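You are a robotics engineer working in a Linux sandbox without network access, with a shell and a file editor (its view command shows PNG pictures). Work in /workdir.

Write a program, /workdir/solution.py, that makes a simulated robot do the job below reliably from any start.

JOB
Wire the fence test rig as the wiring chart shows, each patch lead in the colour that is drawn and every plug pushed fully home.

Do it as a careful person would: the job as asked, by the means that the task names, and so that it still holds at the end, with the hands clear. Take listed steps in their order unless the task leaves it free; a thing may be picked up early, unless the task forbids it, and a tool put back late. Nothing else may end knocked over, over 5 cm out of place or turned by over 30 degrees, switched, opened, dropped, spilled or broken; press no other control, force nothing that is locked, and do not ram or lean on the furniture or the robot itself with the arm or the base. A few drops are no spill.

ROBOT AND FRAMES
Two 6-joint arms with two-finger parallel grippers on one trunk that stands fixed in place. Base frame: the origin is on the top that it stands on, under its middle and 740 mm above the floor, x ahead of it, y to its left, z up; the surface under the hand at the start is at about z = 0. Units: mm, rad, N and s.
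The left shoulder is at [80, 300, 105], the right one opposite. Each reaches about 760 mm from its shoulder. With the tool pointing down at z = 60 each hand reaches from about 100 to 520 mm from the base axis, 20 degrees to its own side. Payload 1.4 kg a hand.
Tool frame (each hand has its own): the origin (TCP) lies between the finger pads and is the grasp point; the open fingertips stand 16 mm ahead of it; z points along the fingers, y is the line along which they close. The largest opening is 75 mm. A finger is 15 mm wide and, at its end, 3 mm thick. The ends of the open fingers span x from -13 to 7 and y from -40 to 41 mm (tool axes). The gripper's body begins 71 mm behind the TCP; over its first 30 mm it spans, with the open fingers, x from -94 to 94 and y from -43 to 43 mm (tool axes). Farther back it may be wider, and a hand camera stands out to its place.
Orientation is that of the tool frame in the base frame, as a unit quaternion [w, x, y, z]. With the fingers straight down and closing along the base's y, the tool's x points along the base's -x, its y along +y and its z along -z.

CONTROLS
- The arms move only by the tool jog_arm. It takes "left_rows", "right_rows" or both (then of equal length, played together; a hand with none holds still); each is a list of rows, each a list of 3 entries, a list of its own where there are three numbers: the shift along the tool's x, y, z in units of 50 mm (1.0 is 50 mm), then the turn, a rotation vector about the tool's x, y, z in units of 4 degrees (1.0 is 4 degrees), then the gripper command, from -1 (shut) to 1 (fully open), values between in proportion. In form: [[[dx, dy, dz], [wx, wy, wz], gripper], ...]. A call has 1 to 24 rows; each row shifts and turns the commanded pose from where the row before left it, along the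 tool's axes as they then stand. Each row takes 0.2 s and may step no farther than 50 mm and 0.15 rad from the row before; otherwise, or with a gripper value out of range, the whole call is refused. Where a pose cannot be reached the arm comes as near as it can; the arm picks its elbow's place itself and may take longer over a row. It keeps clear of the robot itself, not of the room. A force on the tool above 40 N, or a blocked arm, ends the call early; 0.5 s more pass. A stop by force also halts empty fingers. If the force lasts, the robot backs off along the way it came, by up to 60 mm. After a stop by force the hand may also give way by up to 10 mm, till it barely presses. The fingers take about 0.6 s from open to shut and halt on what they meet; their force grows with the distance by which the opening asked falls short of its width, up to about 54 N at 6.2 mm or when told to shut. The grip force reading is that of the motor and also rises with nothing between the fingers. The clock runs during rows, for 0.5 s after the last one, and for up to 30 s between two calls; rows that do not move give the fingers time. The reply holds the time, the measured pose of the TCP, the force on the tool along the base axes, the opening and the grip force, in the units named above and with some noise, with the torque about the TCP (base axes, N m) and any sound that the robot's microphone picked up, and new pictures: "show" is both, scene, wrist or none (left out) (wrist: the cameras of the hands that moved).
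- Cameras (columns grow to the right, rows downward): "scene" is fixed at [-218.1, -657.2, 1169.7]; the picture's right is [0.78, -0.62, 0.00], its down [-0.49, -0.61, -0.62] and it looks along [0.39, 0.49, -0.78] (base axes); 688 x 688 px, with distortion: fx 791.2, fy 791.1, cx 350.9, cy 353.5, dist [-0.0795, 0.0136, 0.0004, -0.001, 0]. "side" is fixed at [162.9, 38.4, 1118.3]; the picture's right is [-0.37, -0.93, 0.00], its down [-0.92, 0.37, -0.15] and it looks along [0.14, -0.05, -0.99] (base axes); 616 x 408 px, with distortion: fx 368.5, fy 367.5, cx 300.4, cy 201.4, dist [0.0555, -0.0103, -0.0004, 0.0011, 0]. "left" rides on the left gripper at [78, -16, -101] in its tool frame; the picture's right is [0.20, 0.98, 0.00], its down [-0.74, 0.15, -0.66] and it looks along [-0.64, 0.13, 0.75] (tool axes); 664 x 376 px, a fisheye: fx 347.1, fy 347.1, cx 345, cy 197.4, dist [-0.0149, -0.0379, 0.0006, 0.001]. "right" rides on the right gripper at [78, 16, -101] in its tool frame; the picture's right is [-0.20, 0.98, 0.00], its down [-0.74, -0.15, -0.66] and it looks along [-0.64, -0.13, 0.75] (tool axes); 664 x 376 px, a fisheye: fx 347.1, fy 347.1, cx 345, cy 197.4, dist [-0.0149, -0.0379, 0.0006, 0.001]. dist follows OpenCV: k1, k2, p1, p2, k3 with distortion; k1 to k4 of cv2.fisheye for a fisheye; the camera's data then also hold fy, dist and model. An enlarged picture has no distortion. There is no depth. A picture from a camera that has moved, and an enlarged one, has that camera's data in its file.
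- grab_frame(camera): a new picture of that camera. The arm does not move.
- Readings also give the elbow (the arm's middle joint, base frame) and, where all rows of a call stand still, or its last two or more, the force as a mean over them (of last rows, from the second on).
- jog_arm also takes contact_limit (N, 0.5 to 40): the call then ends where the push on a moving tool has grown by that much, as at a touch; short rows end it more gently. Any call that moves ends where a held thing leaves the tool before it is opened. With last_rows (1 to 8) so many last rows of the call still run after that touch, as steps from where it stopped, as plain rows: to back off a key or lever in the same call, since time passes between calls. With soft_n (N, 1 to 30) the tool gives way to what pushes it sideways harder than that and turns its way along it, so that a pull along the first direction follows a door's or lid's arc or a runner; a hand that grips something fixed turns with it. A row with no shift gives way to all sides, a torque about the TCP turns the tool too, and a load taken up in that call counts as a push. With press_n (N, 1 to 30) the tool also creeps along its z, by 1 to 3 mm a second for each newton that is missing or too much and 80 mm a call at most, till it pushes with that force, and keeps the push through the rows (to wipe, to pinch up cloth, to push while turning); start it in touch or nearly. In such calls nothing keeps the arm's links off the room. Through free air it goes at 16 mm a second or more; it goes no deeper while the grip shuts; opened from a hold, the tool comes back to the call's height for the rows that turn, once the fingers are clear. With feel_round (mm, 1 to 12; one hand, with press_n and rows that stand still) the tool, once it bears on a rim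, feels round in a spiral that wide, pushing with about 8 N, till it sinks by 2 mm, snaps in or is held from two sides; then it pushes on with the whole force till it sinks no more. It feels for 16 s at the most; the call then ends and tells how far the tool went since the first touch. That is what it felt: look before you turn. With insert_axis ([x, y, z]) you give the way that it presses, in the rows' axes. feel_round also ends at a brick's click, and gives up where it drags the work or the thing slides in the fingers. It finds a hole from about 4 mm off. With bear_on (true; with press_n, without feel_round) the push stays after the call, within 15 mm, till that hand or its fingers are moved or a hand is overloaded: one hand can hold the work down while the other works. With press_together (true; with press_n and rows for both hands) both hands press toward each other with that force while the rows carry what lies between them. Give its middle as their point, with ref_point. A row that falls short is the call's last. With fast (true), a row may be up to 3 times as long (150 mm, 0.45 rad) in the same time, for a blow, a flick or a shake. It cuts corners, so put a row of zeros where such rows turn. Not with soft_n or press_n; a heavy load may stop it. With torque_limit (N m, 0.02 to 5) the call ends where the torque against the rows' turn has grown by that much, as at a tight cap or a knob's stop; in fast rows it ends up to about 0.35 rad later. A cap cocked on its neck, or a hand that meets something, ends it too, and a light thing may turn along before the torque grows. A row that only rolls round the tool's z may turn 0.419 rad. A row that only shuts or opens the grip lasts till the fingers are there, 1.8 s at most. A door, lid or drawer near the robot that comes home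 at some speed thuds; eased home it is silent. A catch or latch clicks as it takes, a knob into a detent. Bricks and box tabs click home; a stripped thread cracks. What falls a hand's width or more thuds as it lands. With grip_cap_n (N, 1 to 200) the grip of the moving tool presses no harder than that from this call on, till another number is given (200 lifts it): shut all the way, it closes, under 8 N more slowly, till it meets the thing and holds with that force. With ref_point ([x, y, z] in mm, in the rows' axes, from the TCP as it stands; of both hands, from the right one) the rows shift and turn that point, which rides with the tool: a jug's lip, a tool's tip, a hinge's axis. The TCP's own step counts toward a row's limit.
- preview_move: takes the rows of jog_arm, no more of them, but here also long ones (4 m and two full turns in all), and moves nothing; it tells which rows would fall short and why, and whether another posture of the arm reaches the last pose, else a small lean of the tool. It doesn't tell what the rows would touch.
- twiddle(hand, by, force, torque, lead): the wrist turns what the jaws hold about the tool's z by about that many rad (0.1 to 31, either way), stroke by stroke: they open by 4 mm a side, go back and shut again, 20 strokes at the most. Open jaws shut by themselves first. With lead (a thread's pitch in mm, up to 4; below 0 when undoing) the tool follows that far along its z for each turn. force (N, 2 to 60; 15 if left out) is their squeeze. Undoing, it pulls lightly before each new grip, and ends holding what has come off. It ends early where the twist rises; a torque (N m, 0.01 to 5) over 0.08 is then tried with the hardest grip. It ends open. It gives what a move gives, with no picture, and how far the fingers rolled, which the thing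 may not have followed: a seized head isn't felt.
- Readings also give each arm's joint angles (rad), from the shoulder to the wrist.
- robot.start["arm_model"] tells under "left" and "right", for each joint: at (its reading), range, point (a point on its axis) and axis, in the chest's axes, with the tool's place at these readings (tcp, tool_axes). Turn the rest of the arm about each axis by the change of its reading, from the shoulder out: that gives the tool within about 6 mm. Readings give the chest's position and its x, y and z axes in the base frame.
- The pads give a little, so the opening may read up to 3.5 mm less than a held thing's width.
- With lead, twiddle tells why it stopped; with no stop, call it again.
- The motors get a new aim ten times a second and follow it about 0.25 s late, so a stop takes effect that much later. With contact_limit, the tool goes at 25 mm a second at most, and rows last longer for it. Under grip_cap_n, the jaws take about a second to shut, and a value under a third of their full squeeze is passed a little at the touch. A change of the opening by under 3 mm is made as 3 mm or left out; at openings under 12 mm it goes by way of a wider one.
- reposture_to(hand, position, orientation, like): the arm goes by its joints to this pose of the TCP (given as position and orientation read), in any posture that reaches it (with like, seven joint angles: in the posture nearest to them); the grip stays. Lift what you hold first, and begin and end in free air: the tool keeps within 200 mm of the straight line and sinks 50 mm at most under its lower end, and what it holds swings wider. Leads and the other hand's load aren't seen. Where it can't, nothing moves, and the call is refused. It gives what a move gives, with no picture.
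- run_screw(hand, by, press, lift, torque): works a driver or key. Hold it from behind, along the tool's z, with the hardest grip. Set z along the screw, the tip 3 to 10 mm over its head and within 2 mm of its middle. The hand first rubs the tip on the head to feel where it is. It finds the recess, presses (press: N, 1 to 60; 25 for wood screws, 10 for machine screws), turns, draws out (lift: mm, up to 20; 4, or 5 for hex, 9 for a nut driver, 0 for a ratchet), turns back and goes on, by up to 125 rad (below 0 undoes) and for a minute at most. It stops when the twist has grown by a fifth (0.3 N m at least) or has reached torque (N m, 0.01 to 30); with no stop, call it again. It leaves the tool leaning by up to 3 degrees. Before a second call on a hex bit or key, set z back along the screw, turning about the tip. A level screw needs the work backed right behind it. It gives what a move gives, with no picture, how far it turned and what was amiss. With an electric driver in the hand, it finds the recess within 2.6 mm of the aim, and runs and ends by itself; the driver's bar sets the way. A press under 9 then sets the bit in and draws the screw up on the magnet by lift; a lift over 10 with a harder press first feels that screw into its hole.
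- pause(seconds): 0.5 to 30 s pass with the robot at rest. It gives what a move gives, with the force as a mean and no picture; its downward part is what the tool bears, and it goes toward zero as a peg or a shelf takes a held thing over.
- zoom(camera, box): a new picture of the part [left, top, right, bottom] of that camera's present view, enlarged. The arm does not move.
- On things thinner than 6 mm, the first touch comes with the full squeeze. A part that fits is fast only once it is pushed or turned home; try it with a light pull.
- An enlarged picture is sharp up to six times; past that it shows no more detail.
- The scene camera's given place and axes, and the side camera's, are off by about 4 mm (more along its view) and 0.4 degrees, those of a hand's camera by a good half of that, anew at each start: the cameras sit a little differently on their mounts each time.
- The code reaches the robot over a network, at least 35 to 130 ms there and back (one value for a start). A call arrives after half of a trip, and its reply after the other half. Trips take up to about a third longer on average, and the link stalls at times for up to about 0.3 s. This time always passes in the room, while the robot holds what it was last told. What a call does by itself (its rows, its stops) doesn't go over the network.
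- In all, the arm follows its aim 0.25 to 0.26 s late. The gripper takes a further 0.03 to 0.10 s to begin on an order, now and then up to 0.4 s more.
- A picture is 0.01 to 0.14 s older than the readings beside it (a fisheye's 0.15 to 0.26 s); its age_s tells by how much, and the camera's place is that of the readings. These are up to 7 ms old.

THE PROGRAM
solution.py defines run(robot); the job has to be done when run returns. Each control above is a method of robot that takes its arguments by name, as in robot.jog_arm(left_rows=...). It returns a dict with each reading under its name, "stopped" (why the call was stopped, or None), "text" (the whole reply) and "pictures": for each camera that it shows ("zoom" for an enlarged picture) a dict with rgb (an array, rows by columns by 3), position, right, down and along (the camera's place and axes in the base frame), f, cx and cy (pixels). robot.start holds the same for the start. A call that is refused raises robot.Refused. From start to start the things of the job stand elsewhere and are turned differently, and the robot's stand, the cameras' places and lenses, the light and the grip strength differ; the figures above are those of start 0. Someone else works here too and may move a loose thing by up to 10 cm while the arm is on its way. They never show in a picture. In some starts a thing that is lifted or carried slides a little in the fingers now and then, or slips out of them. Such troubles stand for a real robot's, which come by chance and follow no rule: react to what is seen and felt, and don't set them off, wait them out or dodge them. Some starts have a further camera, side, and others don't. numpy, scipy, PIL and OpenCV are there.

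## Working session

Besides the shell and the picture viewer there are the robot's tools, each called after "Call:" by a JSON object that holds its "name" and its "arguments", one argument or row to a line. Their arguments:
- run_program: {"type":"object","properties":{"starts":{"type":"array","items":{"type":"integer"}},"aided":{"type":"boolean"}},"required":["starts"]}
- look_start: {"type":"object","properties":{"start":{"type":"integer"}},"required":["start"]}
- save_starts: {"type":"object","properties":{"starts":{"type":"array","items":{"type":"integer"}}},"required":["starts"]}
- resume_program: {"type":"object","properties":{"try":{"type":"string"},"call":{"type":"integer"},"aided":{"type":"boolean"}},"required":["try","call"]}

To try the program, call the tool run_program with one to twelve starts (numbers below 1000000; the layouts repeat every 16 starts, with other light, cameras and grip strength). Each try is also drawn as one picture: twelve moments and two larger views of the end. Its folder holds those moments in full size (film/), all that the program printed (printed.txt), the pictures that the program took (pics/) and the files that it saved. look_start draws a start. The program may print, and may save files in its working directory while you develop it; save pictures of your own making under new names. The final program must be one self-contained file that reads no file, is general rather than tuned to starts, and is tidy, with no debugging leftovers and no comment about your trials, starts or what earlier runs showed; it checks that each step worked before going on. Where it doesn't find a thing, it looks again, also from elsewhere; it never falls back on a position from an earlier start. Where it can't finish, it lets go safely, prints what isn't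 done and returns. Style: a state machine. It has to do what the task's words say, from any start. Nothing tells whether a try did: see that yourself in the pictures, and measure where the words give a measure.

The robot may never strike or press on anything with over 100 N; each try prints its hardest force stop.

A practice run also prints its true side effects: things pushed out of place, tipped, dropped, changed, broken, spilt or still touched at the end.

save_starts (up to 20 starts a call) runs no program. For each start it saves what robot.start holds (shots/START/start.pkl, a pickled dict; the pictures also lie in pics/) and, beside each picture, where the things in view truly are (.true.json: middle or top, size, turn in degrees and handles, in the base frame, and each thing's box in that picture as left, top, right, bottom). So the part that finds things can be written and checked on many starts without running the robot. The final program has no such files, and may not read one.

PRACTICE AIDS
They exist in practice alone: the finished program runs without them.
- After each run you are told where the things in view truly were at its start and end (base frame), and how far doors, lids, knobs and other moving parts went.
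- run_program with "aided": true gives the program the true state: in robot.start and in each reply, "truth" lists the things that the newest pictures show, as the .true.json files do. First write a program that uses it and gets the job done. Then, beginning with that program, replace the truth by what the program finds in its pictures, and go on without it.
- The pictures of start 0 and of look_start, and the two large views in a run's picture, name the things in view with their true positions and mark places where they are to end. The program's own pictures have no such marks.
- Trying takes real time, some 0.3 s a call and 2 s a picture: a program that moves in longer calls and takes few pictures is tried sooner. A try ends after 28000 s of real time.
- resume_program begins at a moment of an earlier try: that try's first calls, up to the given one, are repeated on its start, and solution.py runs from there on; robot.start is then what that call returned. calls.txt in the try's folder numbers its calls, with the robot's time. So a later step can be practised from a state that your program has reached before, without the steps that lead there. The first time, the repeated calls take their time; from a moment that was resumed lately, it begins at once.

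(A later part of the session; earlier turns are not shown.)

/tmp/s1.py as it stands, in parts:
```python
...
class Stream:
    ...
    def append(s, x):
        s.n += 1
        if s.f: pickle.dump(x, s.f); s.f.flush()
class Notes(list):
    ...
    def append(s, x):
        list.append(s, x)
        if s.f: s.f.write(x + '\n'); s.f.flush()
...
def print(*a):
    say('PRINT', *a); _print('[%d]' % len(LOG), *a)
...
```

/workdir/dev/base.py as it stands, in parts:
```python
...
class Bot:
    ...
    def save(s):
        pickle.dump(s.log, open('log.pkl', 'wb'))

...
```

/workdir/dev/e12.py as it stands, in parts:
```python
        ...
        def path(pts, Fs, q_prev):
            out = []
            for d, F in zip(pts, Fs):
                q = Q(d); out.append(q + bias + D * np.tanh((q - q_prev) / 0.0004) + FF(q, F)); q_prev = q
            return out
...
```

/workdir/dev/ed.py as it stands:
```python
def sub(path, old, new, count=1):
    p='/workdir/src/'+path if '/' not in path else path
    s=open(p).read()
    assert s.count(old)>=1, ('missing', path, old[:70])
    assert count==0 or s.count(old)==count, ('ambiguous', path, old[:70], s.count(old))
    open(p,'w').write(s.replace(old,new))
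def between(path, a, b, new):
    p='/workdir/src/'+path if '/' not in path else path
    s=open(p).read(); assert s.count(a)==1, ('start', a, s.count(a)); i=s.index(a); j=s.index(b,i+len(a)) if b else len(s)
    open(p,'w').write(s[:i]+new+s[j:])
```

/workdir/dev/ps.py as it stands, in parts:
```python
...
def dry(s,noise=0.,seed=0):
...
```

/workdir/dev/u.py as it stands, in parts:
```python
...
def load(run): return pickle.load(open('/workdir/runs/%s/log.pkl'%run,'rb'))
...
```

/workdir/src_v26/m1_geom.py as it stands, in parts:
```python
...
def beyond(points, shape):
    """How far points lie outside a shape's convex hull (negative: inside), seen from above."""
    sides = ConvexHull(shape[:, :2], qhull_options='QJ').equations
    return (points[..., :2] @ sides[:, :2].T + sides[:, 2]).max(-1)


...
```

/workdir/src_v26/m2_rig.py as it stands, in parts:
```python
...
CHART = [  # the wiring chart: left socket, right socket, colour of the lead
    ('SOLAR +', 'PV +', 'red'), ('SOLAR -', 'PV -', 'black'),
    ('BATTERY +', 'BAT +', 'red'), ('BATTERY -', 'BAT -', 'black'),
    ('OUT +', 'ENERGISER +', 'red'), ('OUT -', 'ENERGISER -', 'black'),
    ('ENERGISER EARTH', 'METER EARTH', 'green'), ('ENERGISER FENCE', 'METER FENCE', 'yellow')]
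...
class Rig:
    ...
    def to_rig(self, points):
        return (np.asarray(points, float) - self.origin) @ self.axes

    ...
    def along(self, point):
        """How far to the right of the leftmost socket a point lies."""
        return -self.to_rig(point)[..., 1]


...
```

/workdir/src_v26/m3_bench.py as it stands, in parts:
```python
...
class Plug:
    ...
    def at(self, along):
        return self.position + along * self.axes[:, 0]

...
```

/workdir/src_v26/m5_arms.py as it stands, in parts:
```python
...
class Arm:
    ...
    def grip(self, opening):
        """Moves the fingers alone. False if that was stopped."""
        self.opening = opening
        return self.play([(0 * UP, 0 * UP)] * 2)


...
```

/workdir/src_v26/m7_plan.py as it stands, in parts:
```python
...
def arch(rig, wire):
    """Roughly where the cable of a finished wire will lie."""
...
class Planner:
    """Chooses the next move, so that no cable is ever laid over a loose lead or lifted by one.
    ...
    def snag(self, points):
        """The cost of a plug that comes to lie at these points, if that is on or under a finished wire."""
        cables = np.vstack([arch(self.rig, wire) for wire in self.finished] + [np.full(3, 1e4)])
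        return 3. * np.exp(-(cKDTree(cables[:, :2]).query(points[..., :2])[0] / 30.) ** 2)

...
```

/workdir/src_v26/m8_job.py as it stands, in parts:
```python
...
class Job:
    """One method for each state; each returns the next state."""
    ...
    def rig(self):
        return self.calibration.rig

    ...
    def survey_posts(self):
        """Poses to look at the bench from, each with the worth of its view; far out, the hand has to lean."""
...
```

View /workdir/v/b.jpg

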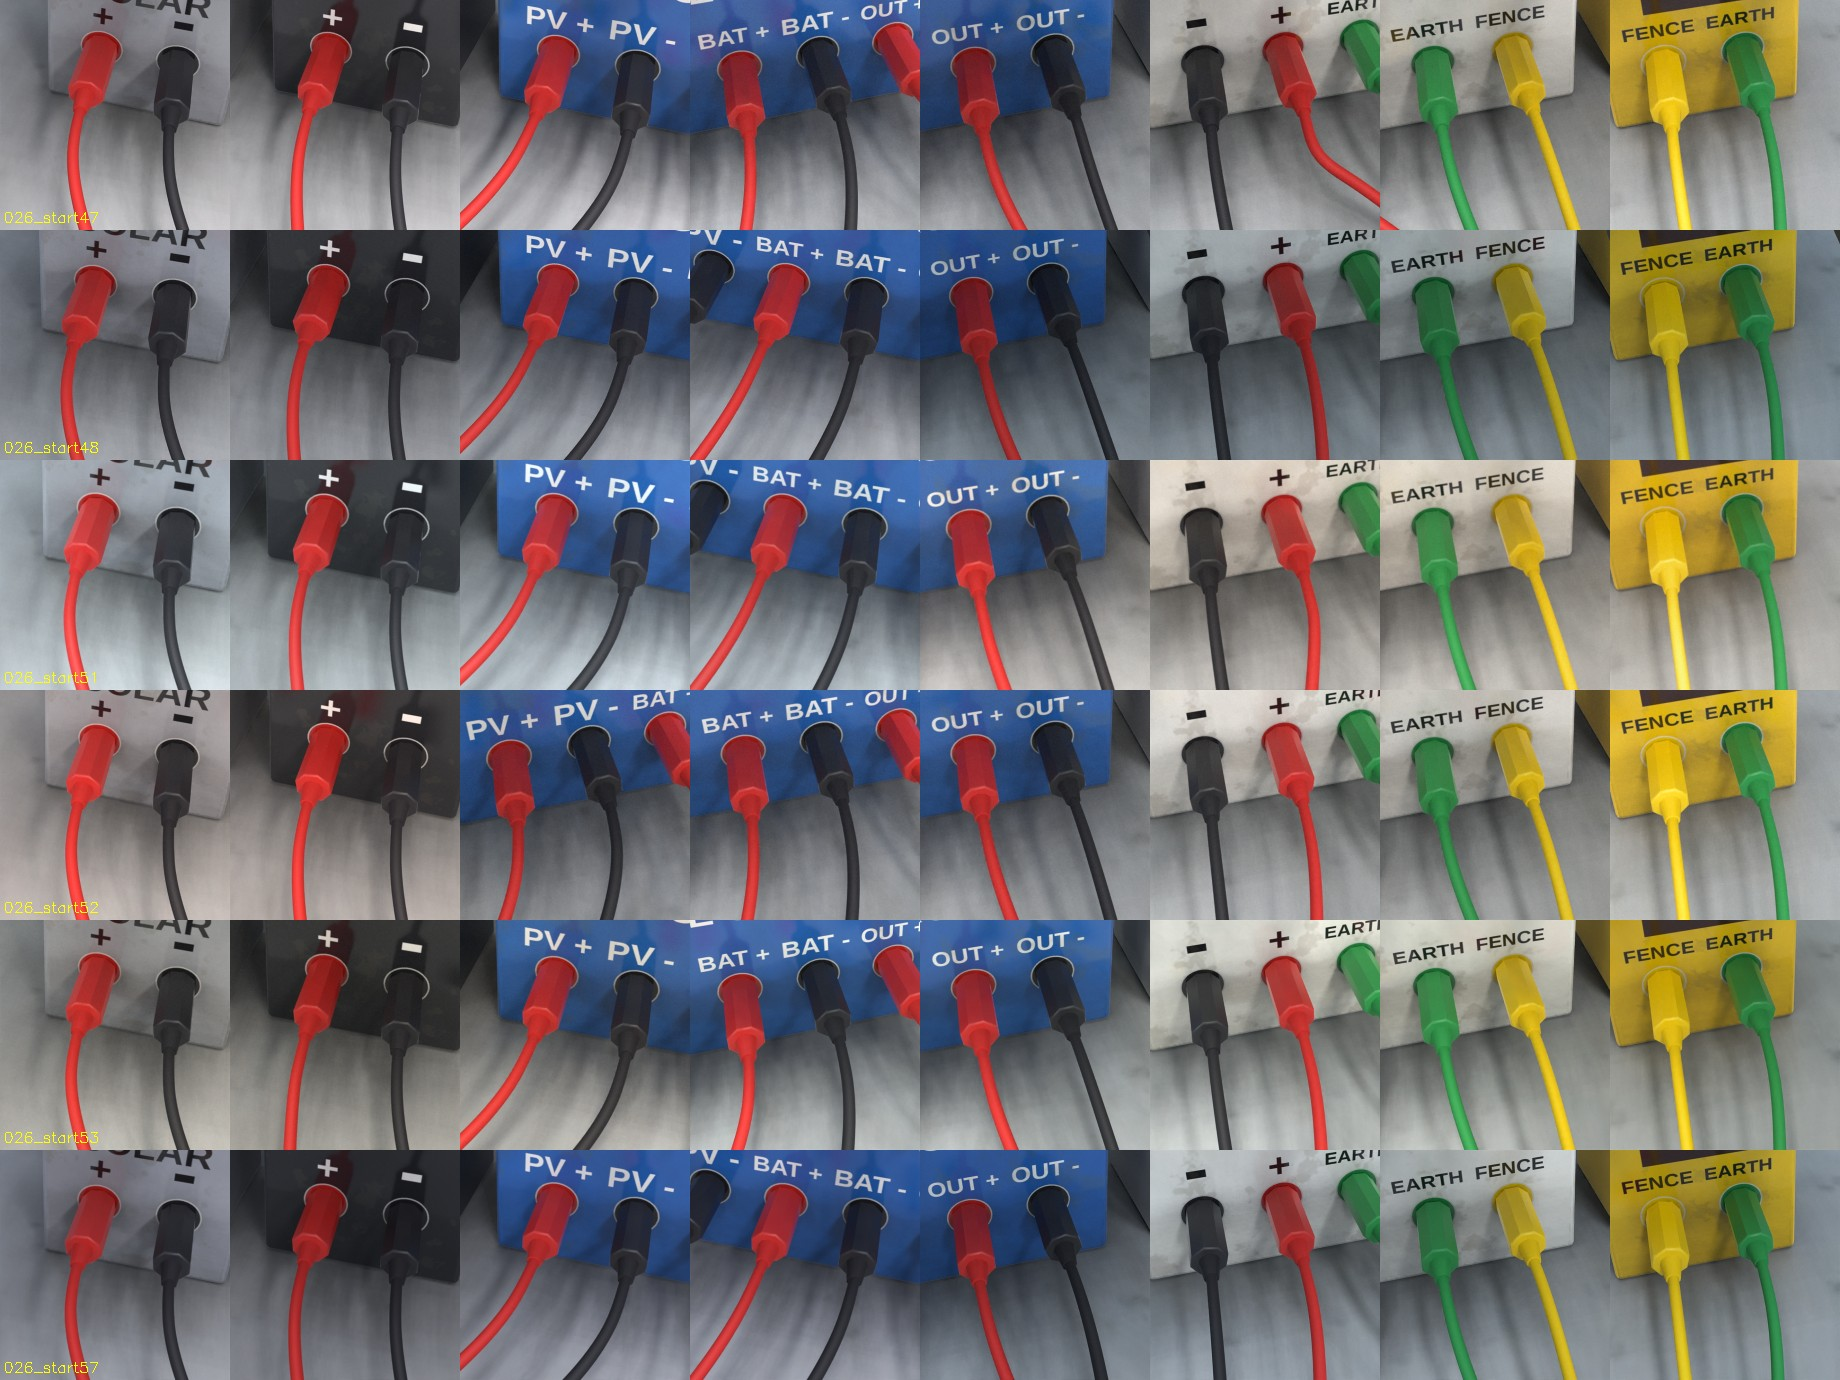

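```bash
cd /workdir; cat dev/rp.py dev/t.py dev/tops.py; ls dev/*.pkl; ls dev
```

```text
"""offline replay: job = replay('015_start7', n) runs the try's own solution.py on its log up to call n"""
import sys,pickle,time,numpy as np,os
class End(Exception): pass
class Dead:
    class Refused(Exception): pass
    start=None
    def __getattr__(s,n):
        def f(**k): raise End((n,k))
        return f
def replay(run,n,src=None,quiet=True):
    G=sys.modules['__main__'].__dict__
    code=open(src or '/workdir/runs/%s/solution.py'%run).read()
    os.makedirs('/tmp/rp',exist_ok=True); os.chdir('/tmp/rp')
    exec(compile(code,'sol','exec'),G)
    st,L=G['read_log'](run) if 'read_log' in G else pickle.load(open('/workdir/runs/%s/log.pkl'%run,'rb'))
    rec=G['Rec'](Dead(),L[:n]); rec.start=st
    job=G['Job'](rec); G['job']=job
    if 'hook' in G: G['hook']()
    try: job.run()
    except End as e: pass
    os.chdir('/workdir')
    return job
import sys,pickle,glob,time,os
import numpy as np
np.set_printoptions(precision=2, suppress=True, linewidth=190)
for f in sorted(glob.glob('/workdir/src/m*.py')): exec(compile(open(f).read(),f,'exec'))
def load_views(run, st=None):
    L=pickle.load(open(run+'/log.pkl','rb'))
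    if st is None: st=L[0][1]
    cal=Calibration(st); V=[]; last=st
    for t,r in L:
        if t=='start': continue
        if 'left_position' in r: last=r
        for k,c in (r.get('pictures') or {}).items():
            if c['position'][2]>500: continue
            h=min(HANDS,key=lambda h:abs(np.linalg.norm(np.array(c['position'])-last[h+'_position'])-129)+0.01*np.linalg.norm(np.array(c['position'])-last[h+'_position']-orientation(last,h)@cal.mounts[h][0])*100)
            v=View(c,h,{k:read_joints(last,k,cal.chains[k]) for k in HANDS},last[h+'_gripper_width']); v.tag=t; v.truth=r.get('truth'); V.append(cal.place(v))
    return st,cal,V
def bgr(v): return np.clip(v.rgb[...,::-1],0,255).astype(np.uint8).copy()
def sheet(ims,n,path='/workdir/v/a.png'):
    ims=list(ims)
    while len(ims)%n: ims.append(ims[0]*0)
    cv2.imwrite(path,np.vstack([np.hstack(ims[i:i+n]) for i in range(0,len(ims),n)]))

def calib(cal,V):
    for v in V: cal.note(v,find_controller(v))
    cal.guess_rig(); cal.solve(1.5)
    for reach in (10,5,2):
        cal.sightings={}
        for v in V: cal.note(cal.place(v),measure_sockets(v,cal.rig,reach))
        m=cal.solve()
    for v in V: cal.place(v)
    return m
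def showcal(cal):
    for h in HANDS:
        a=cal.values[cal._part(h)]; print('  ',h,np.degrees(a[:6]),np.degrees(a[6:9]),a[9:12],np.degrees(a[12:15]),a[15:])
    print('  rig',cal.rig.origin,np.degrees(cal.rig.heading))
def top_image(b,plugs=(),leads=()):
    im=np.clip(b.rgb[...,::-1]*150,0,255).astype(np.uint8).copy(); im[b.quality==0]=(60,0,60)
    P=lambda p: tuple(int(round(x)) for x in Bench.cell(np.asarray(p)[:2]))
    for l in leads:
        for p in l: cv2.circle(im,P(p),1,(255,255,255),-1)
    for p in plugs:
        cv2.arrowedLine(im,P(p.position),P(p.position+30*level(p.heading)),(255,255,0),1); cv2.putText(im,'%.2f'%p.score,P(p.position+[38,12,0]),0,0.35,(255,255,255),1)
    return im
def draw_fit(v,p,im=None,col=(0,255,255),edges=False):
    im=bgr(v) if im is None else im
    if edges:
        e,_=picture_edges(v,v.focal[0]/np.linalg.norm(p.position-v.origin)); e=e.astype(int); im[e[:,1],e[:,0]]=(255,128,0)
    pl,_,_=plug_edges((v.origin-p.position)@p.axes)
    for x in v.pixels(p.position+pl@p.axes.T):
        if np.isfinite(x).all(): cv2.circle(im,(int(x[0]*16),int(x[1]*16)),36,col,-1,cv2.LINE_AA,4)
    x=v.pixels(p.at(PIN_END))
    if np.isfinite(x).all(): cv2.drawMarker(im,(int(x[0]),int(x[1])),(0,255,0),cv2.MARKER_CROSS,14,1)
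    cv2.putText(im,'%.2f'%p.score,(5,22),0,0.8,(0,255,255),2)
    return im
import sys,glob,cv2,numpy as np
run=sys.argv[1]; a,b=int(sys.argv[2]),int(sys.argv[3]); x0,x1=(int(sys.argv[4]),int(sys.argv[5])) if len(sys.argv)>4 else (0,1408)
r0,r1=(int(sys.argv[6]),int(sys.argv[7])) if len(sys.argv)>6 else (180,672)
sc=float(sys.argv[8]) if len(sys.argv)>8 else 0.64
fs=[f for f in sorted(glob.glob('/workdir/runs/%s/top_*.jpg'%run)) if f[-8:-4].isdigit() and a<=int(f[-8:-4])<=b]
ims=[]
for f in fs:
    im=cv2.imread(f); t=im[5:28,:190].copy(); im=im[r0:r1,x0:x1].copy(); im[:23,:190]=t; ims.append(cv2.resize(im,None,fx=sc,fy=sc,interpolation=cv2.INTER_AREA))
n=max(1,int(1810//((x1-x0)*sc)))
while len(ims)%n: ims.append(ims[0]*0)
cv2.imwrite('/workdir/v/a.jpg',np.vstack([np.hstack(ims[i:i+n]) for i in range(0,len(ims),n)]),[cv2.IMWRITE_JPEG_QUALITY,90]); print(len(fs))
dev/cal0.pkl
dev/caldata.pkl
dev/data_019_start0.pkl
dev/data_019_start1.pkl
dev/data_019_start2.pkl
dev/data_019_start4.pkl
dev/data_019_start5.pkl
dev/data_019_start7.pkl
dev/data_020_start1.pkl
dev/data_020_start10.pkl
dev/data_020_start12.pkl
dev/data_022_start16.pkl
dev/data_022_start19.pkl
dev/data_022_start22.pkl
dev/data_022_start24.pkl
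dev/data_022_start27.pkl
dev/data_022_start30.pkl
dev/data_022_start31.pkl
dev/data_024_start45.pkl
dev/first0.pkl
dev/first1.pkl
dev/first11.pkl
dev/first2.pkl
dev/first3.pkl
dev/first4.pkl
dev/first5.pkl
dev/first7.pkl
dev/sfm.pkl
dev/sfm2.pkl
dev/state_020_start1_592.pkl
dev/state_022_start30_658.pkl
am.py
b1.py
base.py
c1.py
c2.py
c3.py
c4.py
c5.py
cal0.pkl
caldata.pkl
collect.py
d1.py
data_019_start0.pkl
data_019_start1.pkl
data_019_start2.pkl
data_019_start4.pkl
data_019_start5.pkl
data_019_start7.pkl
data_020_start1.pkl
data_020_start10.pkl
data_020_start12.pkl
data_022_start16.pkl
data_022_start19.pkl
data_022_start22.pkl
data_022_start24.pkl
data_022_start27.pkl
data_022_start30.pkl
data_022_start31.pkl
data_024_start45.pkl
dbg.py
e1.py
e10.py
e11.py
e12.py
e13.py
e2.py
e3.py
e4.py
e5.py
e6.py
e7.py
e8.py
e9.py
ed.py
f1.py
f2.py
f3.py
f4.py
f5.py
fake.py
fin.py
first0.pkl
first1.pkl
first11.pkl
first2.pkl
first3.pkl
first4.pkl
first5.pkl
first7.pkl
fitj.py
fitj2.py
fits.py
fr.py
fr2.py
g1.py
g2.py
g3.py
g4.py
g5.py
h1.py
h2.py
h3.py
h4.py
h5.py
h6.py
h7.py
k1.py
l1.py
lg.py
lint.py
mk.sh
mkstate.py
model0.py
n.sh
pics.py
ps.py
ps2.py
rect.py
rp.py
s1.py
s2.py
s3.py
sfm.pkl
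sfm.py
sfm2.pkl
sfm2.py
sheet.py
shots.py
stat.py
state_020_start1_592.pkl
state_022_start30_658.pkl
t.py
tops.py
u.py
w1.py
w2.py
w3.py
w4.py
w5.py
w6.py
w7.py
w8.py
w9.py
x1.py
x2.py
```

```bash
cd /workdir; export OMP_NUM_THREADS=1; python dev/tops.py 026_start55 425 700 150 1000 180 672 0.7; (python dev/collect.py 026_start55 > /tmp/c55.txt 2>&1 &)
```

```text
13
```

View /workdir/v/a.jpg

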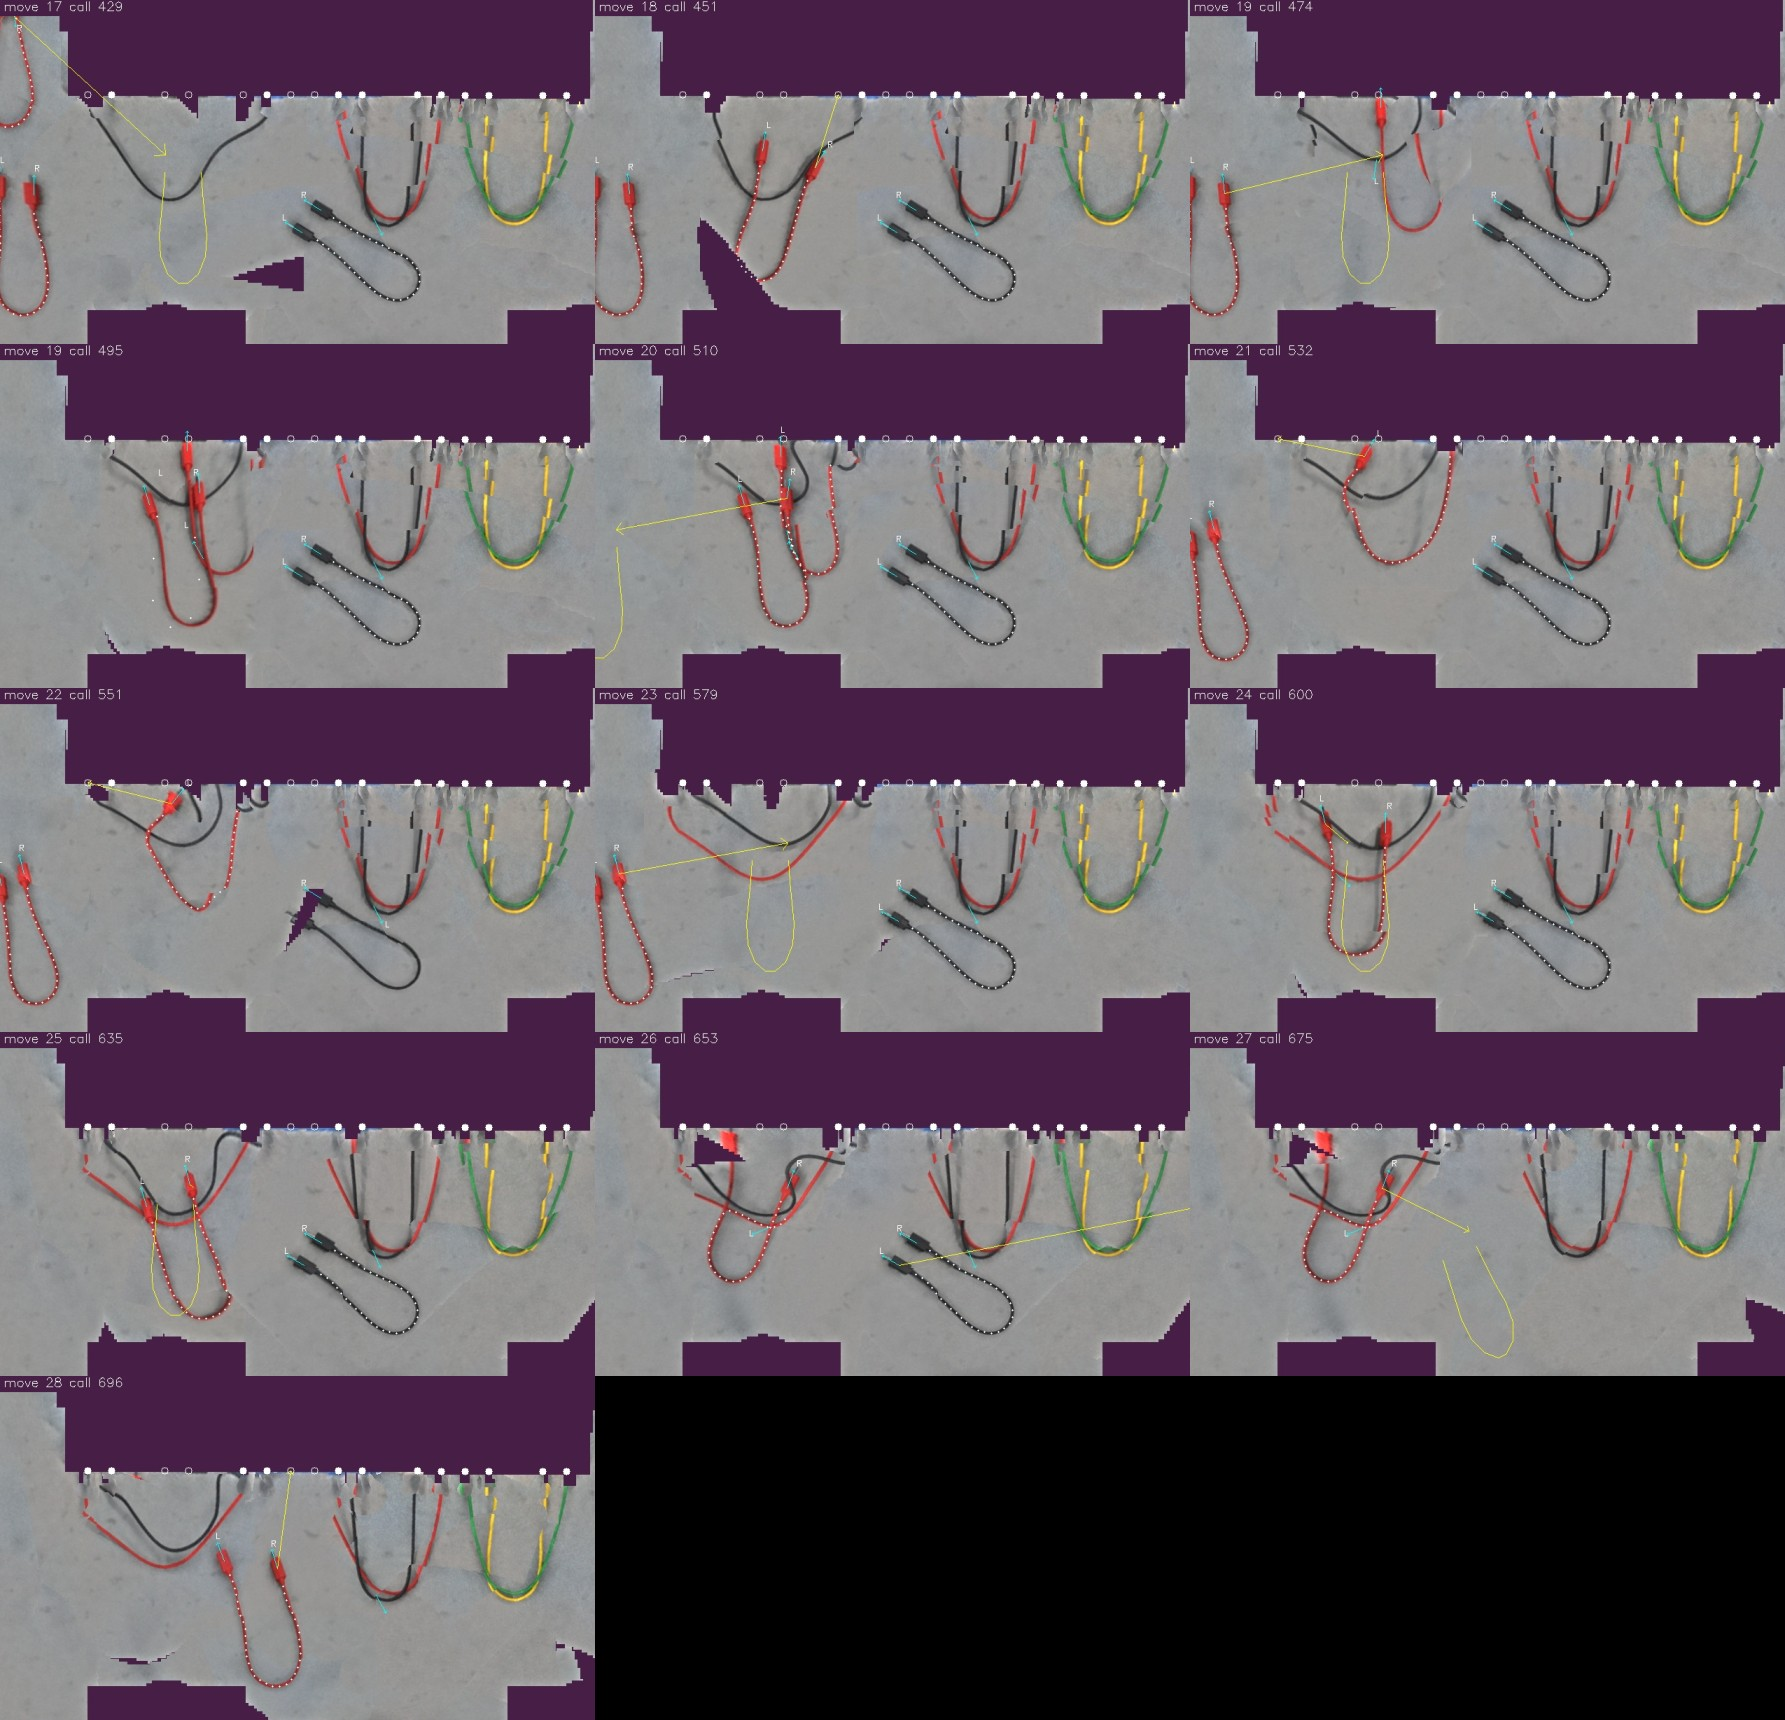

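```bash
cd /workdir; cat dev/ps2.py | head -80; grep -n "def beyond" -A14 src/m1_geom.py; cat /tmp/c55.txt
```

```text
import io,contextlib
exec(open('/workdir/dev/ps.py').read().split("if __name__")[0])
ns=[]; t0=time.process_time()
for s in (0,1,2,3,4,5,7,11):
    row=[]
    for seed in range(int(sys.argv[1])):
        f=io.StringIO()
        with contextlib.redirect_stdout(f): dry(s,1.,seed)
        open('/tmp/ps/%s.log'%os.environ.get('TAG'),'a').write(f.getvalue()); row.append(dry.n-16 if 'NONE' not in f.getvalue() else -1)
    ns.append(row)
print(os.environ.get('RISK'),os.environ.get('JIG'),ns,'mean %.2f'%np.mean(ns),'cpu %.0f'%(time.process_time()-t0))
60:def beyond(points, shape):
61-    """How far points lie outside a shape's convex hull (negative: inside), seen from above."""
62-    sides = ConvexHull(shape[:, :2], qhull_options='QJ').equations
63-    return (points[..., :2] @ sides[:, :2].T + sides[:, 2]).max(-1)
64-
65-
66-def sample(image, pixels, border=0.):
67-    """Bilinear look-up at pixels of shape (..., 2)."""
68-    flat = np.nan_to_num(pixels.reshape(-1, 2), nan=-1e4).astype(np.float32)
69-    count = len(flat)
70-    padded = np.zeros((-(-count // 512) * 512, 2), np.float32)
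71-    padded[:count] = np.clip(flat, -1e4, 1e4)
72-    out = cv2.remap(image, padded.reshape(-1, 512, 2), None, cv2.INTER_LINEAR,
73-                    borderMode=cv2.BORDER_CONSTANT, borderValue=(border,) * 4)
74-    return out.reshape((-1,) + image.shape[2:])[:count].reshape(pixels.shape[:-1] + image.shape[2:])
```

```bash
cd /workdir; cat src/m3_bench.py
```

```text
# ---------------------------------------------------------------- the bench and the leads on it

COLOURS = ('red', 'black', 'green', 'yellow')
PLUG_RADIUS, BODY_HALF, PIN_END, RELIEF_END = 7.5, 13.5, 28.5, 21.5  # from the middle of the plug's body
REST_HEIGHT = 6.9  # of a plug's axis when it lies on the bench
CABLE_LENGTH = 353.


@dataclasses.dataclass(eq=False)
class Plug:
    """A plug's pose: the middle of its body, and axes whose first one points along the pin."""
    colour: str
    position: np.ndarray
    axes: np.ndarray
    score: float = 0.

    @property
    def heading(self):
        return math.atan2(self.axes[1, 0], self.axes[0, 0])

    def at(self, along):
        return self.position + along * self.axes[:, 0]

    def around(self, along, across):
        """A level grid of points about the plug."""
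        return self.position + box_corners(along, across, (0.,)) @ turn(UP * self.heading).T

    def into(self, origin, axes):
        return Plug(self.colour, (self.position - origin) @ axes, axes.T @ self.axes, self.score)

    def out_of(self, origin, axes):
        return Plug(self.colour, origin + axes @ self.position, axes @ self.axes, self.score)


def arm_capsules(calibration, hand, q):
    """An arm as capsules (end, end, radius): pedestal, upper arm, forearm, wrist, gripper, fingers, camera."""
    tcp, tool, _, points = calibration.links(hand, q)
    return [(points[0] * [1, 1, 0], points[1], 55.), (points[1], points[2], 50.), (points[2], points[3], 48.),
            (points[3], points[5], 55.), (points[5], tcp + tool @ [-35, 0, -70], 75.),
            (tcp + tool @ [-35, 0, -70], tcp, 45.), (tcp + tool @ [-20, 0, -115], tcp + tool @ [90, 0, -110], 35.)]


FOOT = np.array([65., 128., 42.])  # half sizes and height of the room that an arm's foot takes
POLE = [(0 * UP, 25 * UP, 55.), (0 * UP, 1200 * UP, 22.)]  # capsules: the foot and the shaft of the robot's mast


def segment_gap(a0, a1, b0, b1):
    """Least distance between segments (broadcasts over leading axes)."""
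    u, v, w = a1 - a0, b1 - b0, a0 - b0
    uu, uv, vv, uw, vw = [(p * q).sum(-1) for p, q in ((u, u), (u, v), (v, v), (u, w), (v, w))]
    s = np.clip((uv * vw - vv * uw) / np.maximum(uu * vv - uv * uv, 1e-6), 0, 1)
    t = np.clip((uv * s + vw) / np.maximum(vv, 1e-6), 0, 1)
    s = np.clip((uv * t - uw) / np.maximum(uu, 1e-6), 0, 1)
    return np.linalg.norm(w + s[..., None] * u - t[..., None] * v, axis=-1)


def likeness(rgb):
    """How much each pixel looks like each colour of lead, from 0 to 1; rgb is 1 for the bare bench."""
    tints = colour_maps(rgb * 140.)
    maps = {colour: np.clip((tint - 0.2) / 0.6, 0, 1) for colour, tint in tints.items()}
    maps['red'] = maps['red'] * (1 - np.clip(tints['yellow'] - 0.4, 0, 1))
    maps['black'] = np.clip((0.74 - rgb.max(-1)) / 0.26, 0, 1) * (1 - np.maximum.reduce(list(maps.values())))
    return maps


class Bench:
    """The bench from above at 1 mm a cell, pieced together from views; the robot is at the bottom."""
    FAR, LEFT, SHAPE, HEIGHT = 730., 688., (672, 1408), 5.
    COARSE = 16

    def __init__(self, calibration, filled):
        self.calibration, self.filled = calibration, filled
        self.rgb = np.ones(self.SHAPE + (3,), np.float32)
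        self.quality = np.zeros(self.SHAPE, np.float32)
        self.maps, self.sighted = likeness(self.rgb), []
        grid = self.grid(self.COARSE)
        depth, along = calibration.rig.to_rig(grid)[..., 0], calibration.rig.along(grid)
        self.interest = np.where((depth > -250) & (depth < 0) & (along > -160) & (along < 830), 1., 0.4 * (depth < 70))

    @classmethod
    def cell(cls, points):
        return np.stack([cls.LEFT - points[..., 1], cls.FAR - points[..., 0]], -1)

    @classmethod
    def place(cls, rows, columns):
        return np.stack([cls.FAR - rows, cls.LEFT - columns, np.full(rows.shape, cls.HEIGHT)], -1)

    @classmethod
    def grid(cls, step):
        return cls.place(*np.mgrid[:cls.SHAPE[0] // step, :cls.SHAPE[1] // step] * step + (step - 1) / 2)

    def in_zone(self, points):
        """Whether points lie on the bench, before the boxes or beside them."""
        depth, along = self.calibration.rig.to_rig(points)[..., 0], self.calibration.rig.along(points)
        beside = (along < -30) | (along > 715)
        return (along > -BENCH[1, 1]) & (along < -BENCH[0, 1]) & (depth < np.where(beside, BENCH[1, 0], -2))

    def out_of_sight(self, view, points):
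        """Whether a box, a seated plug or an arm stands between a view and these points."""
        rig = self.calibration.rig
        blocked = sample(view.hidden_by_hand(0.012).astype(np.float32), view.pixels(points), 1.) > 0
        origin = rig.to_rig(view.origin)
        rays = rig.to_rig(points) - origin + 1e-9
        for low, high in obstacles(self.filled):
            near, far = (low - 2 - origin) / rays, (high + 2 - origin) / rays
            blocked |= np.minimum(near, far).max(-1) < np.minimum(np.maximum(near, far).min(-1), 1.)
        for hand in HANDS:
            capsules = arm_capsules(self.calibration, hand, view.postures[hand])
            foot = capsules[0][0]
            blocked |= (np.abs(points - foot)[..., :2] < [48, 112]).all(-1)
            for a, b, radius in capsules[:3] + POLE[:1] if hand == view.hand else capsules:
                blocked |= segment_gap(view.origin, points, a, b) < radius
        return blocked

    def worth(self, view, step):
        """How well a view shows each cell of a coarser grid: 0 where hidden, more for near and steep."""
        points = self.grid(step)
        rays = points - view.origin
        distance = np.linalg.norm(rays, axis=-1)
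        steepness = -rays[..., 2] / distance
        shown = (steepness > 0.45) & view.shows(points, 4) & self.in_zone(points)
        shown[shown] = ~self.out_of_sight(view, points[shown])
        return np.where(shown, steepness ** 2 * 300. / distance, 0.).astype(np.float32)

    def add(self, view, steepness):
        """Takes in a view: the plugs that it shows at least that steeply, and its pixels where they are the best."""
        quality = cv2.resize(self.worth(view, 4), self.SHAPE[::-1], interpolation=cv2.INTER_NEAREST)
        valid = cv2.erode((quality > 0).astype(np.uint8), np.ones((3, 3), np.uint8))
        if valid.sum() < 5000:
            return
        rgb, (rows, columns) = np.ones_like(self.rgb), np.nonzero(valid)
        seen = sample(view.rgb, view.pixels(self.place(rows, columns)))
        rgb[rows, columns] = seen / np.median(seen, 0)
        grey = cv2.resize(rgb.min(-1) * valid, None, fx=0.25, fy=0.25, interpolation=cv2.INTER_AREA)
        light = cv2.morphologyEx(grey, cv2.MORPH_CLOSE, np.ones((11, 11), np.uint8))
        light = blur(light, 1.5) / np.maximum(blur((light > 0).astype(np.float32), 1.5), 0.01)
        rgb /= np.maximum(cv2.resize(light, self.SHAPE[::-1]), 0.45)[..., None]
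        rgb[valid == 0] = 1.
        inside = np.minimum(cv2.distanceTransform(valid, cv2.DIST_L2, 3), 25.) / 25.
        quality = blur(quality, 3.) * inside
        for colour, image in likeness(rgb).items():
            for plug in self.detect(colour, image):
                whole = (sample(valid, self.cell(plug.around(np.arange(-27, 14, 4), (-4, 0, 4)))) > 0).mean() > 0.85
                if whole and unit(view.origin - plug.position)[2] > steepness:
                    self.sighted.append((float(sample(quality, self.cell(plug.position))), plug))
        better = quality > self.quality
        self.rgb[better], self.quality[better] = rgb[better], quality[better]
        self.maps = likeness(self.rgb)

    def forget(self, shape=None, margin=0.):
        """Drops what is known of the bench round a shape, or of all of it."""
        def stale(points):
            return np.full(points.shape[:-1], True) if shape is None else beyond(points, shape) < margin

        cells = cv2.resize(stale(self.grid(4)).astype(np.uint8), self.SHAPE[::-1], interpolation=cv2.INTER_NEAREST) > 0
        self.rgb[cells], self.quality[cells] = 1., 0.
        self.sighted = [(quality, plug) for quality, plug in self.sighted if not stale(plug.position)]
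        self.maps = likeness(self.rgb)

    def correct(self, plug):
        """Puts a plug that was measured from close by in the place of its sightings."""
        self.sighted = [(1., Plug(plug.colour, plug.position, turn(UP * plug.heading), 1.4))] + [
            entry for entry in self.sighted if entry[1].colour != plug.colour
            or (np.abs((entry[1].position - plug.position) @ plug.axes)[:2] > [34, 13]).any()]

    def expect(self, shape):
        """Marks a shape as worth a close look."""
        self.interest[beyond(self.grid(self.COARSE), shape) < 45] = 1.

    def value(self, colour, points):
        return sample(self.maps[colour], self.cell(points))

    def clutter(self, points):
        """1 where a lead lies, 0 on the bare bench, in between where unseen."""
        unseen = sample(self.quality, self.cell(points)) == 0
        return np.maximum.reduce([self.value(colour, points) for colour in COLOURS] + [0.4 * unseen])

    @classmethod
    def detect(cls, colour, image):
        """The plugs in a map of one colour."""
        parts = [(box_corners(np.arange(-11, 12, 2), (-5, -2.5, 0, 2.5, 5)), 1.),  # body
                 (box_corners(np.arange(-28, -15, 2), (-1.5, 0, 1.5)), 0.35),  # strain relief and cable
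                 (box_corners(np.arange(-10, 11, 4), (-12, 12)), -0.3),  # beside the body
                 (box_corners((-21, -19, 19, 21), (-7, 7)), -0.3),  # off its corners
                 (box_corners((19, 21, 23, 26, 29, 32, 35), (-3, 0, 3)), -0.25)]  # round the bare pin
        thick = cv2.distanceTransform((blur(image, 1.) > 0.5).astype(np.uint8), cv2.DIST_L2, 5)
        rows, columns = np.nonzero((thick[::2, ::2] > 4.2) & (cv2.dilate(thick, np.ones((31, 31)))[::2, ::2] < 17))
        if not len(rows):
            return []
        places = np.stack([cls.FAR - 2. * rows, cls.LEFT - 2. * columns], 1)
        headings = np.radians(np.arange(0, 360, 7.5))
        spin = np.array([turn(UP * heading)[:2, :2].T for heading in headings])

        def rate(at):
            return sum(weight * sample(image, cls.cell(at[:, None, None] + part @ spin)).mean(-1)
                       for part, weight in parts)

        scores = np.vstack([rate(places[k:k + 200]) for k in range(0, len(places), 200)])
        found = []
        while scores.max() > 0.8 and len(found) < 16:
            index, way = np.unravel_index(scores.argmax(), scores.shape)
            near = (np.linalg.norm(places - places[index], axis=1) < 5)[:, None] & (
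                np.abs(wrap(headings - headings[way])) < 0.3)
            weights = np.exp((scores - scores.max()) / 0.02) * near
            heading = np.angle((weights.sum(0) * np.exp(1j * headings)).sum())
            middle = weights.sum(1) @ places / weights.sum()
            found.append(Plug(colour, np.r_[middle, REST_HEIGHT], turn(UP * heading), float(scores.max())))
            local = (places - middle) @ spin[way].T
            scores[(np.abs(local[:, 0]) < 34) & (np.abs(local[:, 1]) < 11)] = 0
        return found

    def plugs(self, colour):
        """The loose plugs of one colour, each as its best view showed it."""
        found = []
        for quality, plug in sorted(self.sighted, key=lambda entry: -entry[1].score - 0.3 * entry[0]):
            outdone = quality < 0.65 * sample(self.quality, self.cell(plug.position)) and plug.score < 1.2
            if plug.colour == colour and not outdone and not any(
                    (np.abs((plug.position - other.position) @ other.axes)[:2] < [34, 13]).all() for other in found):
                found.append(plug)
        return found

    def trace(self, colour, start, heading, goals, step=5., beam=400):
        """Follows a cable from a point. Gives (cost, path) or None for each goal: (point, heading, looseness)."""
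        others = np.maximum.reduce([self.maps[c] for c in COLOURS if c != colour])
        width = cv2.distanceTransform((self.maps[colour] > 0.5).astype(np.uint8), cv2.DIST_L2, 3)
        price = 1 - np.clip(blur(self.maps[colour], 1.) * 1.25, 0, 1) + 0.04 * np.clip(width - 4, 0, 5)
        price = np.minimum(price, 1 - 0.65 * cv2.dilate(others, np.ones((3, 3))))
        price = np.where(self.quality > 0, price, 0.3).astype(np.float32) * 2.5
        bends = np.radians([-24, -16, -10, -5, 0, 5, 10, 16, 24])
        paths, angle, bend = np.array(start, float)[None, None, :2], np.array([heading]), np.zeros(1)
        cost, results = np.zeros(1), [None] * len(goals)
        for count in range(1, int(1.2 * CABLE_LENGTH / step)):
            parent, choice = np.divmod(np.arange(len(cost) * len(bends)), len(bends))
            angle, smooth = angle[parent] + bends[choice], bend[parent]
            move = step * np.stack([np.cos(angle), np.sin(angle)], 1)
            ends = paths[parent, -1] + move
            cost = (cost[parent] + 2. * bends[choice] ** 2 + 4. * (bends[choice] - smooth) ** 2
                    + (sample(price, self.cell(ends), 1.) + sample(price, self.cell(ends - move / 2), 1.)) / 2)
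            order = np.argsort(cost)
            state = np.round(np.c_[ends / 3., angle / 0.2]).astype(np.int64)[order] @ [1 << 24, 1 << 12, 1]
            keep = order[np.sort(np.unique(state, return_index=True)[1])[:beam]]
            paths = np.concatenate([paths[parent[keep]], ends[keep, None]], 1)
            angle, cost, bend = angle[keep], cost[keep], (0.6 * smooth + 0.4 * bends[choice])[keep]
            for index, (point, arrival, looseness) in enumerate(goals):
                gap = np.linalg.norm(paths[:, -1] - point[:2], axis=1) / looseness
                misses = (gap / 4) ** 2 + (wrap(angle - arrival) / 0.4) ** 2 / looseness
                total = cost + misses + ((count * step - CABLE_LENGTH) / 22) ** 2 / looseness
                best = total.argmin()
                if gap[best] < 14 and (results[index] is None or total[best] < results[index][0]):
                    results[index] = (float(total[best]), paths[best])
        return results
```

```bash
cd /workdir; cat dev/ps.py; cat /tmp/c55.txt
```

```text
"""planner dry run with ideal outcomes"""
exec(open('/workdir/dev/t.py').read())
TINT={'red':(1.5,.25,.25),'black':(.3,.3,.3),'green':(.3,.95,.4),'yellow':(1.7,1.4,.15)}
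def setup(s):
    class R: start=pickle.load(open('/workdir/shots/%d/start.pkl'%s,'rb'))
    d=pickle.load(open('/workdir/dev/first%d.pkl'%s,'rb')); cell=Cell(R); cal=cell.calibration; cal.values[-3:]=d['values'][-3:]; cal.rig=Rig(*d['values'][-3:])
    b=Bench(cal,cell.filled); h,w=d['quality'].shape; o=(slice(160,None),slice(32,32+1344)) if h==512 else (slice(None),)*2
    b.rgb[o]=d['rgb']; b.quality[o]=d['quality']; b.maps=likeness(b.rgb); b.sighted=[(q,Plug(c,p,a,sc)) for q,c,p,a,sc in d['sighted']]
    return cell,b,Planner(cell,b)
P=lambda p: tuple(int(round(x)) for x in Bench.cell(np.asarray(p)[:2]))
def draw(b,rig,stack):
    b.rgb[:]=1; b.quality[:]=1
    for l in stack:
        cv2.polylines(b.rgb,[np.array([P(p) for p in l.path])],False,TINT[l.colour],4)
        for k in l.loose: cv2.fillConvexPoly(b.rgb,np.array([P(p) for p in l.ends[k].around((-13,13),(-7,7))[[0,1,3,2]]]),TINT[l.colour])
    b.maps=likeness(b.rgb)
def image(b,rig,txt):
    im=np.clip(b.rgb[...,::-1]*150,0,255).astype(np.uint8).copy()
    for lo,hi in BOXES: cv2.polylines(im,[np.array([P(p) for p in rig.to_base(box_corners((lo[0],hi[0]),(lo[1],hi[1]),(0,)))[[0,1,3,2]]])],True,(255,255,255),2)
    cv2.polylines(im,[np.array([P(p) for p in rig.to_base(box_corners((-540,330),(-935,265),(0,)))[[0,1,3,2]]])],True,(0,0,0),2)
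    for y in (300,-300): cv2.circle(im,P((80,y)),45,(0,0,0),2)
    cv2.putText(im,txt,(300,40),0,1.3,(255,255,255),2); return im
def dry(s,noise=0.,seed=0):
    rng=np.random.default_rng(seed)
    cell,b,pl=setup(s); rig=cell.calibration.rig
    leads=[l for c in COLOURS for l in find_leads(b,c,[])]
    name={l:'%s%d'%(l.colour[0].upper() if l.colour!='black' else 'K',rig.along(l.ends[0].position)+25) for l in leads}
    cov={l:pl.covers(l,leads) for l in leads}
    print('start',s,'covers',{name[l]:{name.get(o):len(p) for o,p in c.items()} for l,c in cov.items() if c})
    stack=sorted(leads,key=lambda l:-sum(map(len,cov[l].values()))); out=[]; ims=[]; t0=time.process_time(); n=0
    while len(cell.filled)<16 and n<45:
        n+=1; m=pl.choose([l for l in stack if l.loose])
        if m is None: out.append('NONE'); ims.append(image(b,rig,'none')); break
        l=m.lead
        if m.socket:
            wire=next(w for w in CHART if m.socket in w)
            if len(l.loose)==2:
                first=m.plug; l.ends=pl.aftermath(l,m.end,wire).ends; o=l.ends[1-m.end]; a,c=end_point(rig,m.socket),o.at(-21.)
                t=np.linspace(0,1,60)[:,None]; l.path=((1-t)**3*c+3*(1-t)**2*t*o.at(-150.)+3*(1-t)*t*t*(a-190*rig.axes[:,0])+t**3*a)[:,:2]
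                sn=pl.snag(np.array([first.position,o.position,o.at(18.)])); out.append('%s>W%d%s'%(name[l],CHART.index(wire)+1,'!%.1f,%.1f'%(sn[0],sn[1:].max()) if sn.max()>0.6 else ''))
            else: l.ends[m.end]=m.socket; l.path=arch(rig,wire)[:,:2]
            cell.filled.append(m.socket); pl.laid.clear()
        elif m.flight:
            mid=(m.landing.ends[0].position+m.landing.ends[1].position)/2
            new=resting(l.colour,mid,m.spot.heading)
            sw=next((s for s in (1.,.6,.2) if flight(cell,m.grip,unfolding(m.grip,new,m.end,new.ends[1-m.end].at(20.),s),m.grip.heading(m.spot))),0)
            e=m.end; o=1-e; d={e:np.array([3,0,0])+rng.normal(size=3)*[7,4,12],o:np.array([-3,-7,3] if sw>.5 else [40,13,3])+rng.normal(size=3)*[28,15,17]}
            sh={}
            for k in (0,1):
                p=new.ends[k]; x=d[k]*noise; sh[k]=p.axes@[x[0],x[1]*(1-2*k),0]; new.ends[k]=Plug(p.colour,p.position+sh[k],turn(UP*(p.heading+np.radians(x[2])*(1-2*k))))
            t=np.linspace(0,1,len(new.path))[:,None]; new.path=new.path+(1-t)*sh[0][:2]+t*sh[1][:2]
            l.ends=new.ends; l.path=np.linspace(new.path[:-1],new.path[1:],6,endpoint=False).transpose(1,0,2).reshape(-1,2); pl.laid.append(l.ends[m.end].position)
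            out.append('[%s %s u%.0f d%.0f h%.0f]'%(name[l],m.grip.hand[0],rig.along(mid),-rig.to_rig(mid)[0],math.degrees(m.spot.heading-rig.heading)))
        else: l.ends[m.end]=Plug(l.colour,m.spot.position,m.spot.axes); out.append('(shift %s)'%name[l]); pl.laid.append(m.spot.position)
        stack.remove(l); stack.append(l); draw(b,rig,stack)
        if m.flight: ims.append(image(b,rig,'%d: %s'%(s,out[-1])))
    print('  ',n,'moves cpu %.0f:'%(time.process_time()-t0),' '.join(out)); dry.n=n; return ims
if __name__=='__main__':
    ims=[]
    for s in sys.argv[2:]: ims+=dry(int(s),float(sys.argv[1]))
    sheet([cv2.resize(i,None,fx=0.42,fy=0.42,interpolation=cv2.INTER_AREA) for i in ims[:18]],3,'/workdir/v/a%s.jpg'%sys.argv[2])
```

```bash
cd /workdir; export OMP_NUM_THREADS=1; python - <<'E'
exec(open('/workdir/dev/ed.py').read())
sub('/workdir/dev/ps.py',"    return cell,b,Planner(cell,b)\n","""    f='/tmp/vis%d.npy'%s
    if not os.path.exists(f):
        j=Job(R); j.cell,j.calibration,j.bench=cell,cal,b; np.save(f,np.max([p[3] for p in j.survey_posts()],0))
    return cell,b,Planner(cell,b,np.load(f))
def inside(pl,pts): return max([-beyond(np.array(pts),arch(pl.rig,w)).min() for w in pl.finished]+[-99])
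""")
sub('/workdir/dev/ps.py',"sn=pl.snag(np.array([first.position,o.position,o.at(18.)])); out.append('%s>W%d%s'%(name[l],CHART.index(wire)+1,'!%.1f,%.1f'%(sn[0],sn[1:].max()) if sn.max()>0.6 else ''))",
"sn=[inside(pl,[first.position]),inside(pl,[o.position,o.at(18.)])]; dry.bad+=max(sn)>-10; out.append('%s>W%d%s'%(name[l],CHART.index(wire)+1,'!%.0f,%.0f'%tuple(sn) if max(sn)>-10 else ''))")
sub('/workdir/dev/ps.py',"    rng=np.random.default_rng(seed)\n","    rng=np.random.default_rng(seed); dry.bad=0\n")
sub('/workdir/dev/ps.py',"            out.append('[%s %s u%.0f d%.0f h%.0f]'%(name[l],m.grip.hand[0],rig.along(mid),-rig.to_rig(mid)[0],math.degrees(m.spot.heading-rig.heading)))",
"            sn=inside(pl,[e.position for e in m.landing.ends]); dry.bad+=sn>-10; out.append('[%s %s u%.0f d%.0f h%.0f%s]'%(name[l],m.grip.hand[0],rig.along(mid),-rig.to_rig(mid)[0],math.degrees(m.spot.heading-rig.heading),' !%.0f'%sn if sn>-10 else ''))")
open('/workdir/dev/ps2.py','w').write('''import io,contextlib
exec(open('/workdir/dev/ps.py').read().split("if __name__")[0])
if os.environ.get('PATCH'): exec(open(os.environ['PATCH']).read())
ns=[]; bad=[]; t0=time.process_time(); os.makedirs('/tmp/ps',exist_ok=True); log=open('/tmp/ps/%s.log'%os.environ.get('TAG'),'w')
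for s in eval(os.environ.get('STARTS','(0,1,2,3,4,5,7,11)')):
    row=[]; rb=[]
    for seed in range(int(sys.argv[1])):
        f=io.StringIO()
        with contextlib.redirect_stdout(f): dry(s,1.,seed)
        log.write(f.getvalue()); log.flush(); row.append(dry.n-16 if 'NONE' not in f.getvalue() else -1); rb.append(int(dry.bad))
    ns.append(row); bad.append(rb)
print(os.environ.get('TAG'),ns,'mean %.2f'%np.mean(ns),'bad',bad,'%.2f'%np.mean(bad),'cpu %.0f'%(time.process_time()-t0))
''')
E
time TAG=old python dev/ps2.py 3; cat /tmp/c55.txt
```

```text
Still running in the background as job /tmp/bash_jobs.1000/7bfc08a7f66c (pid 22620).
```

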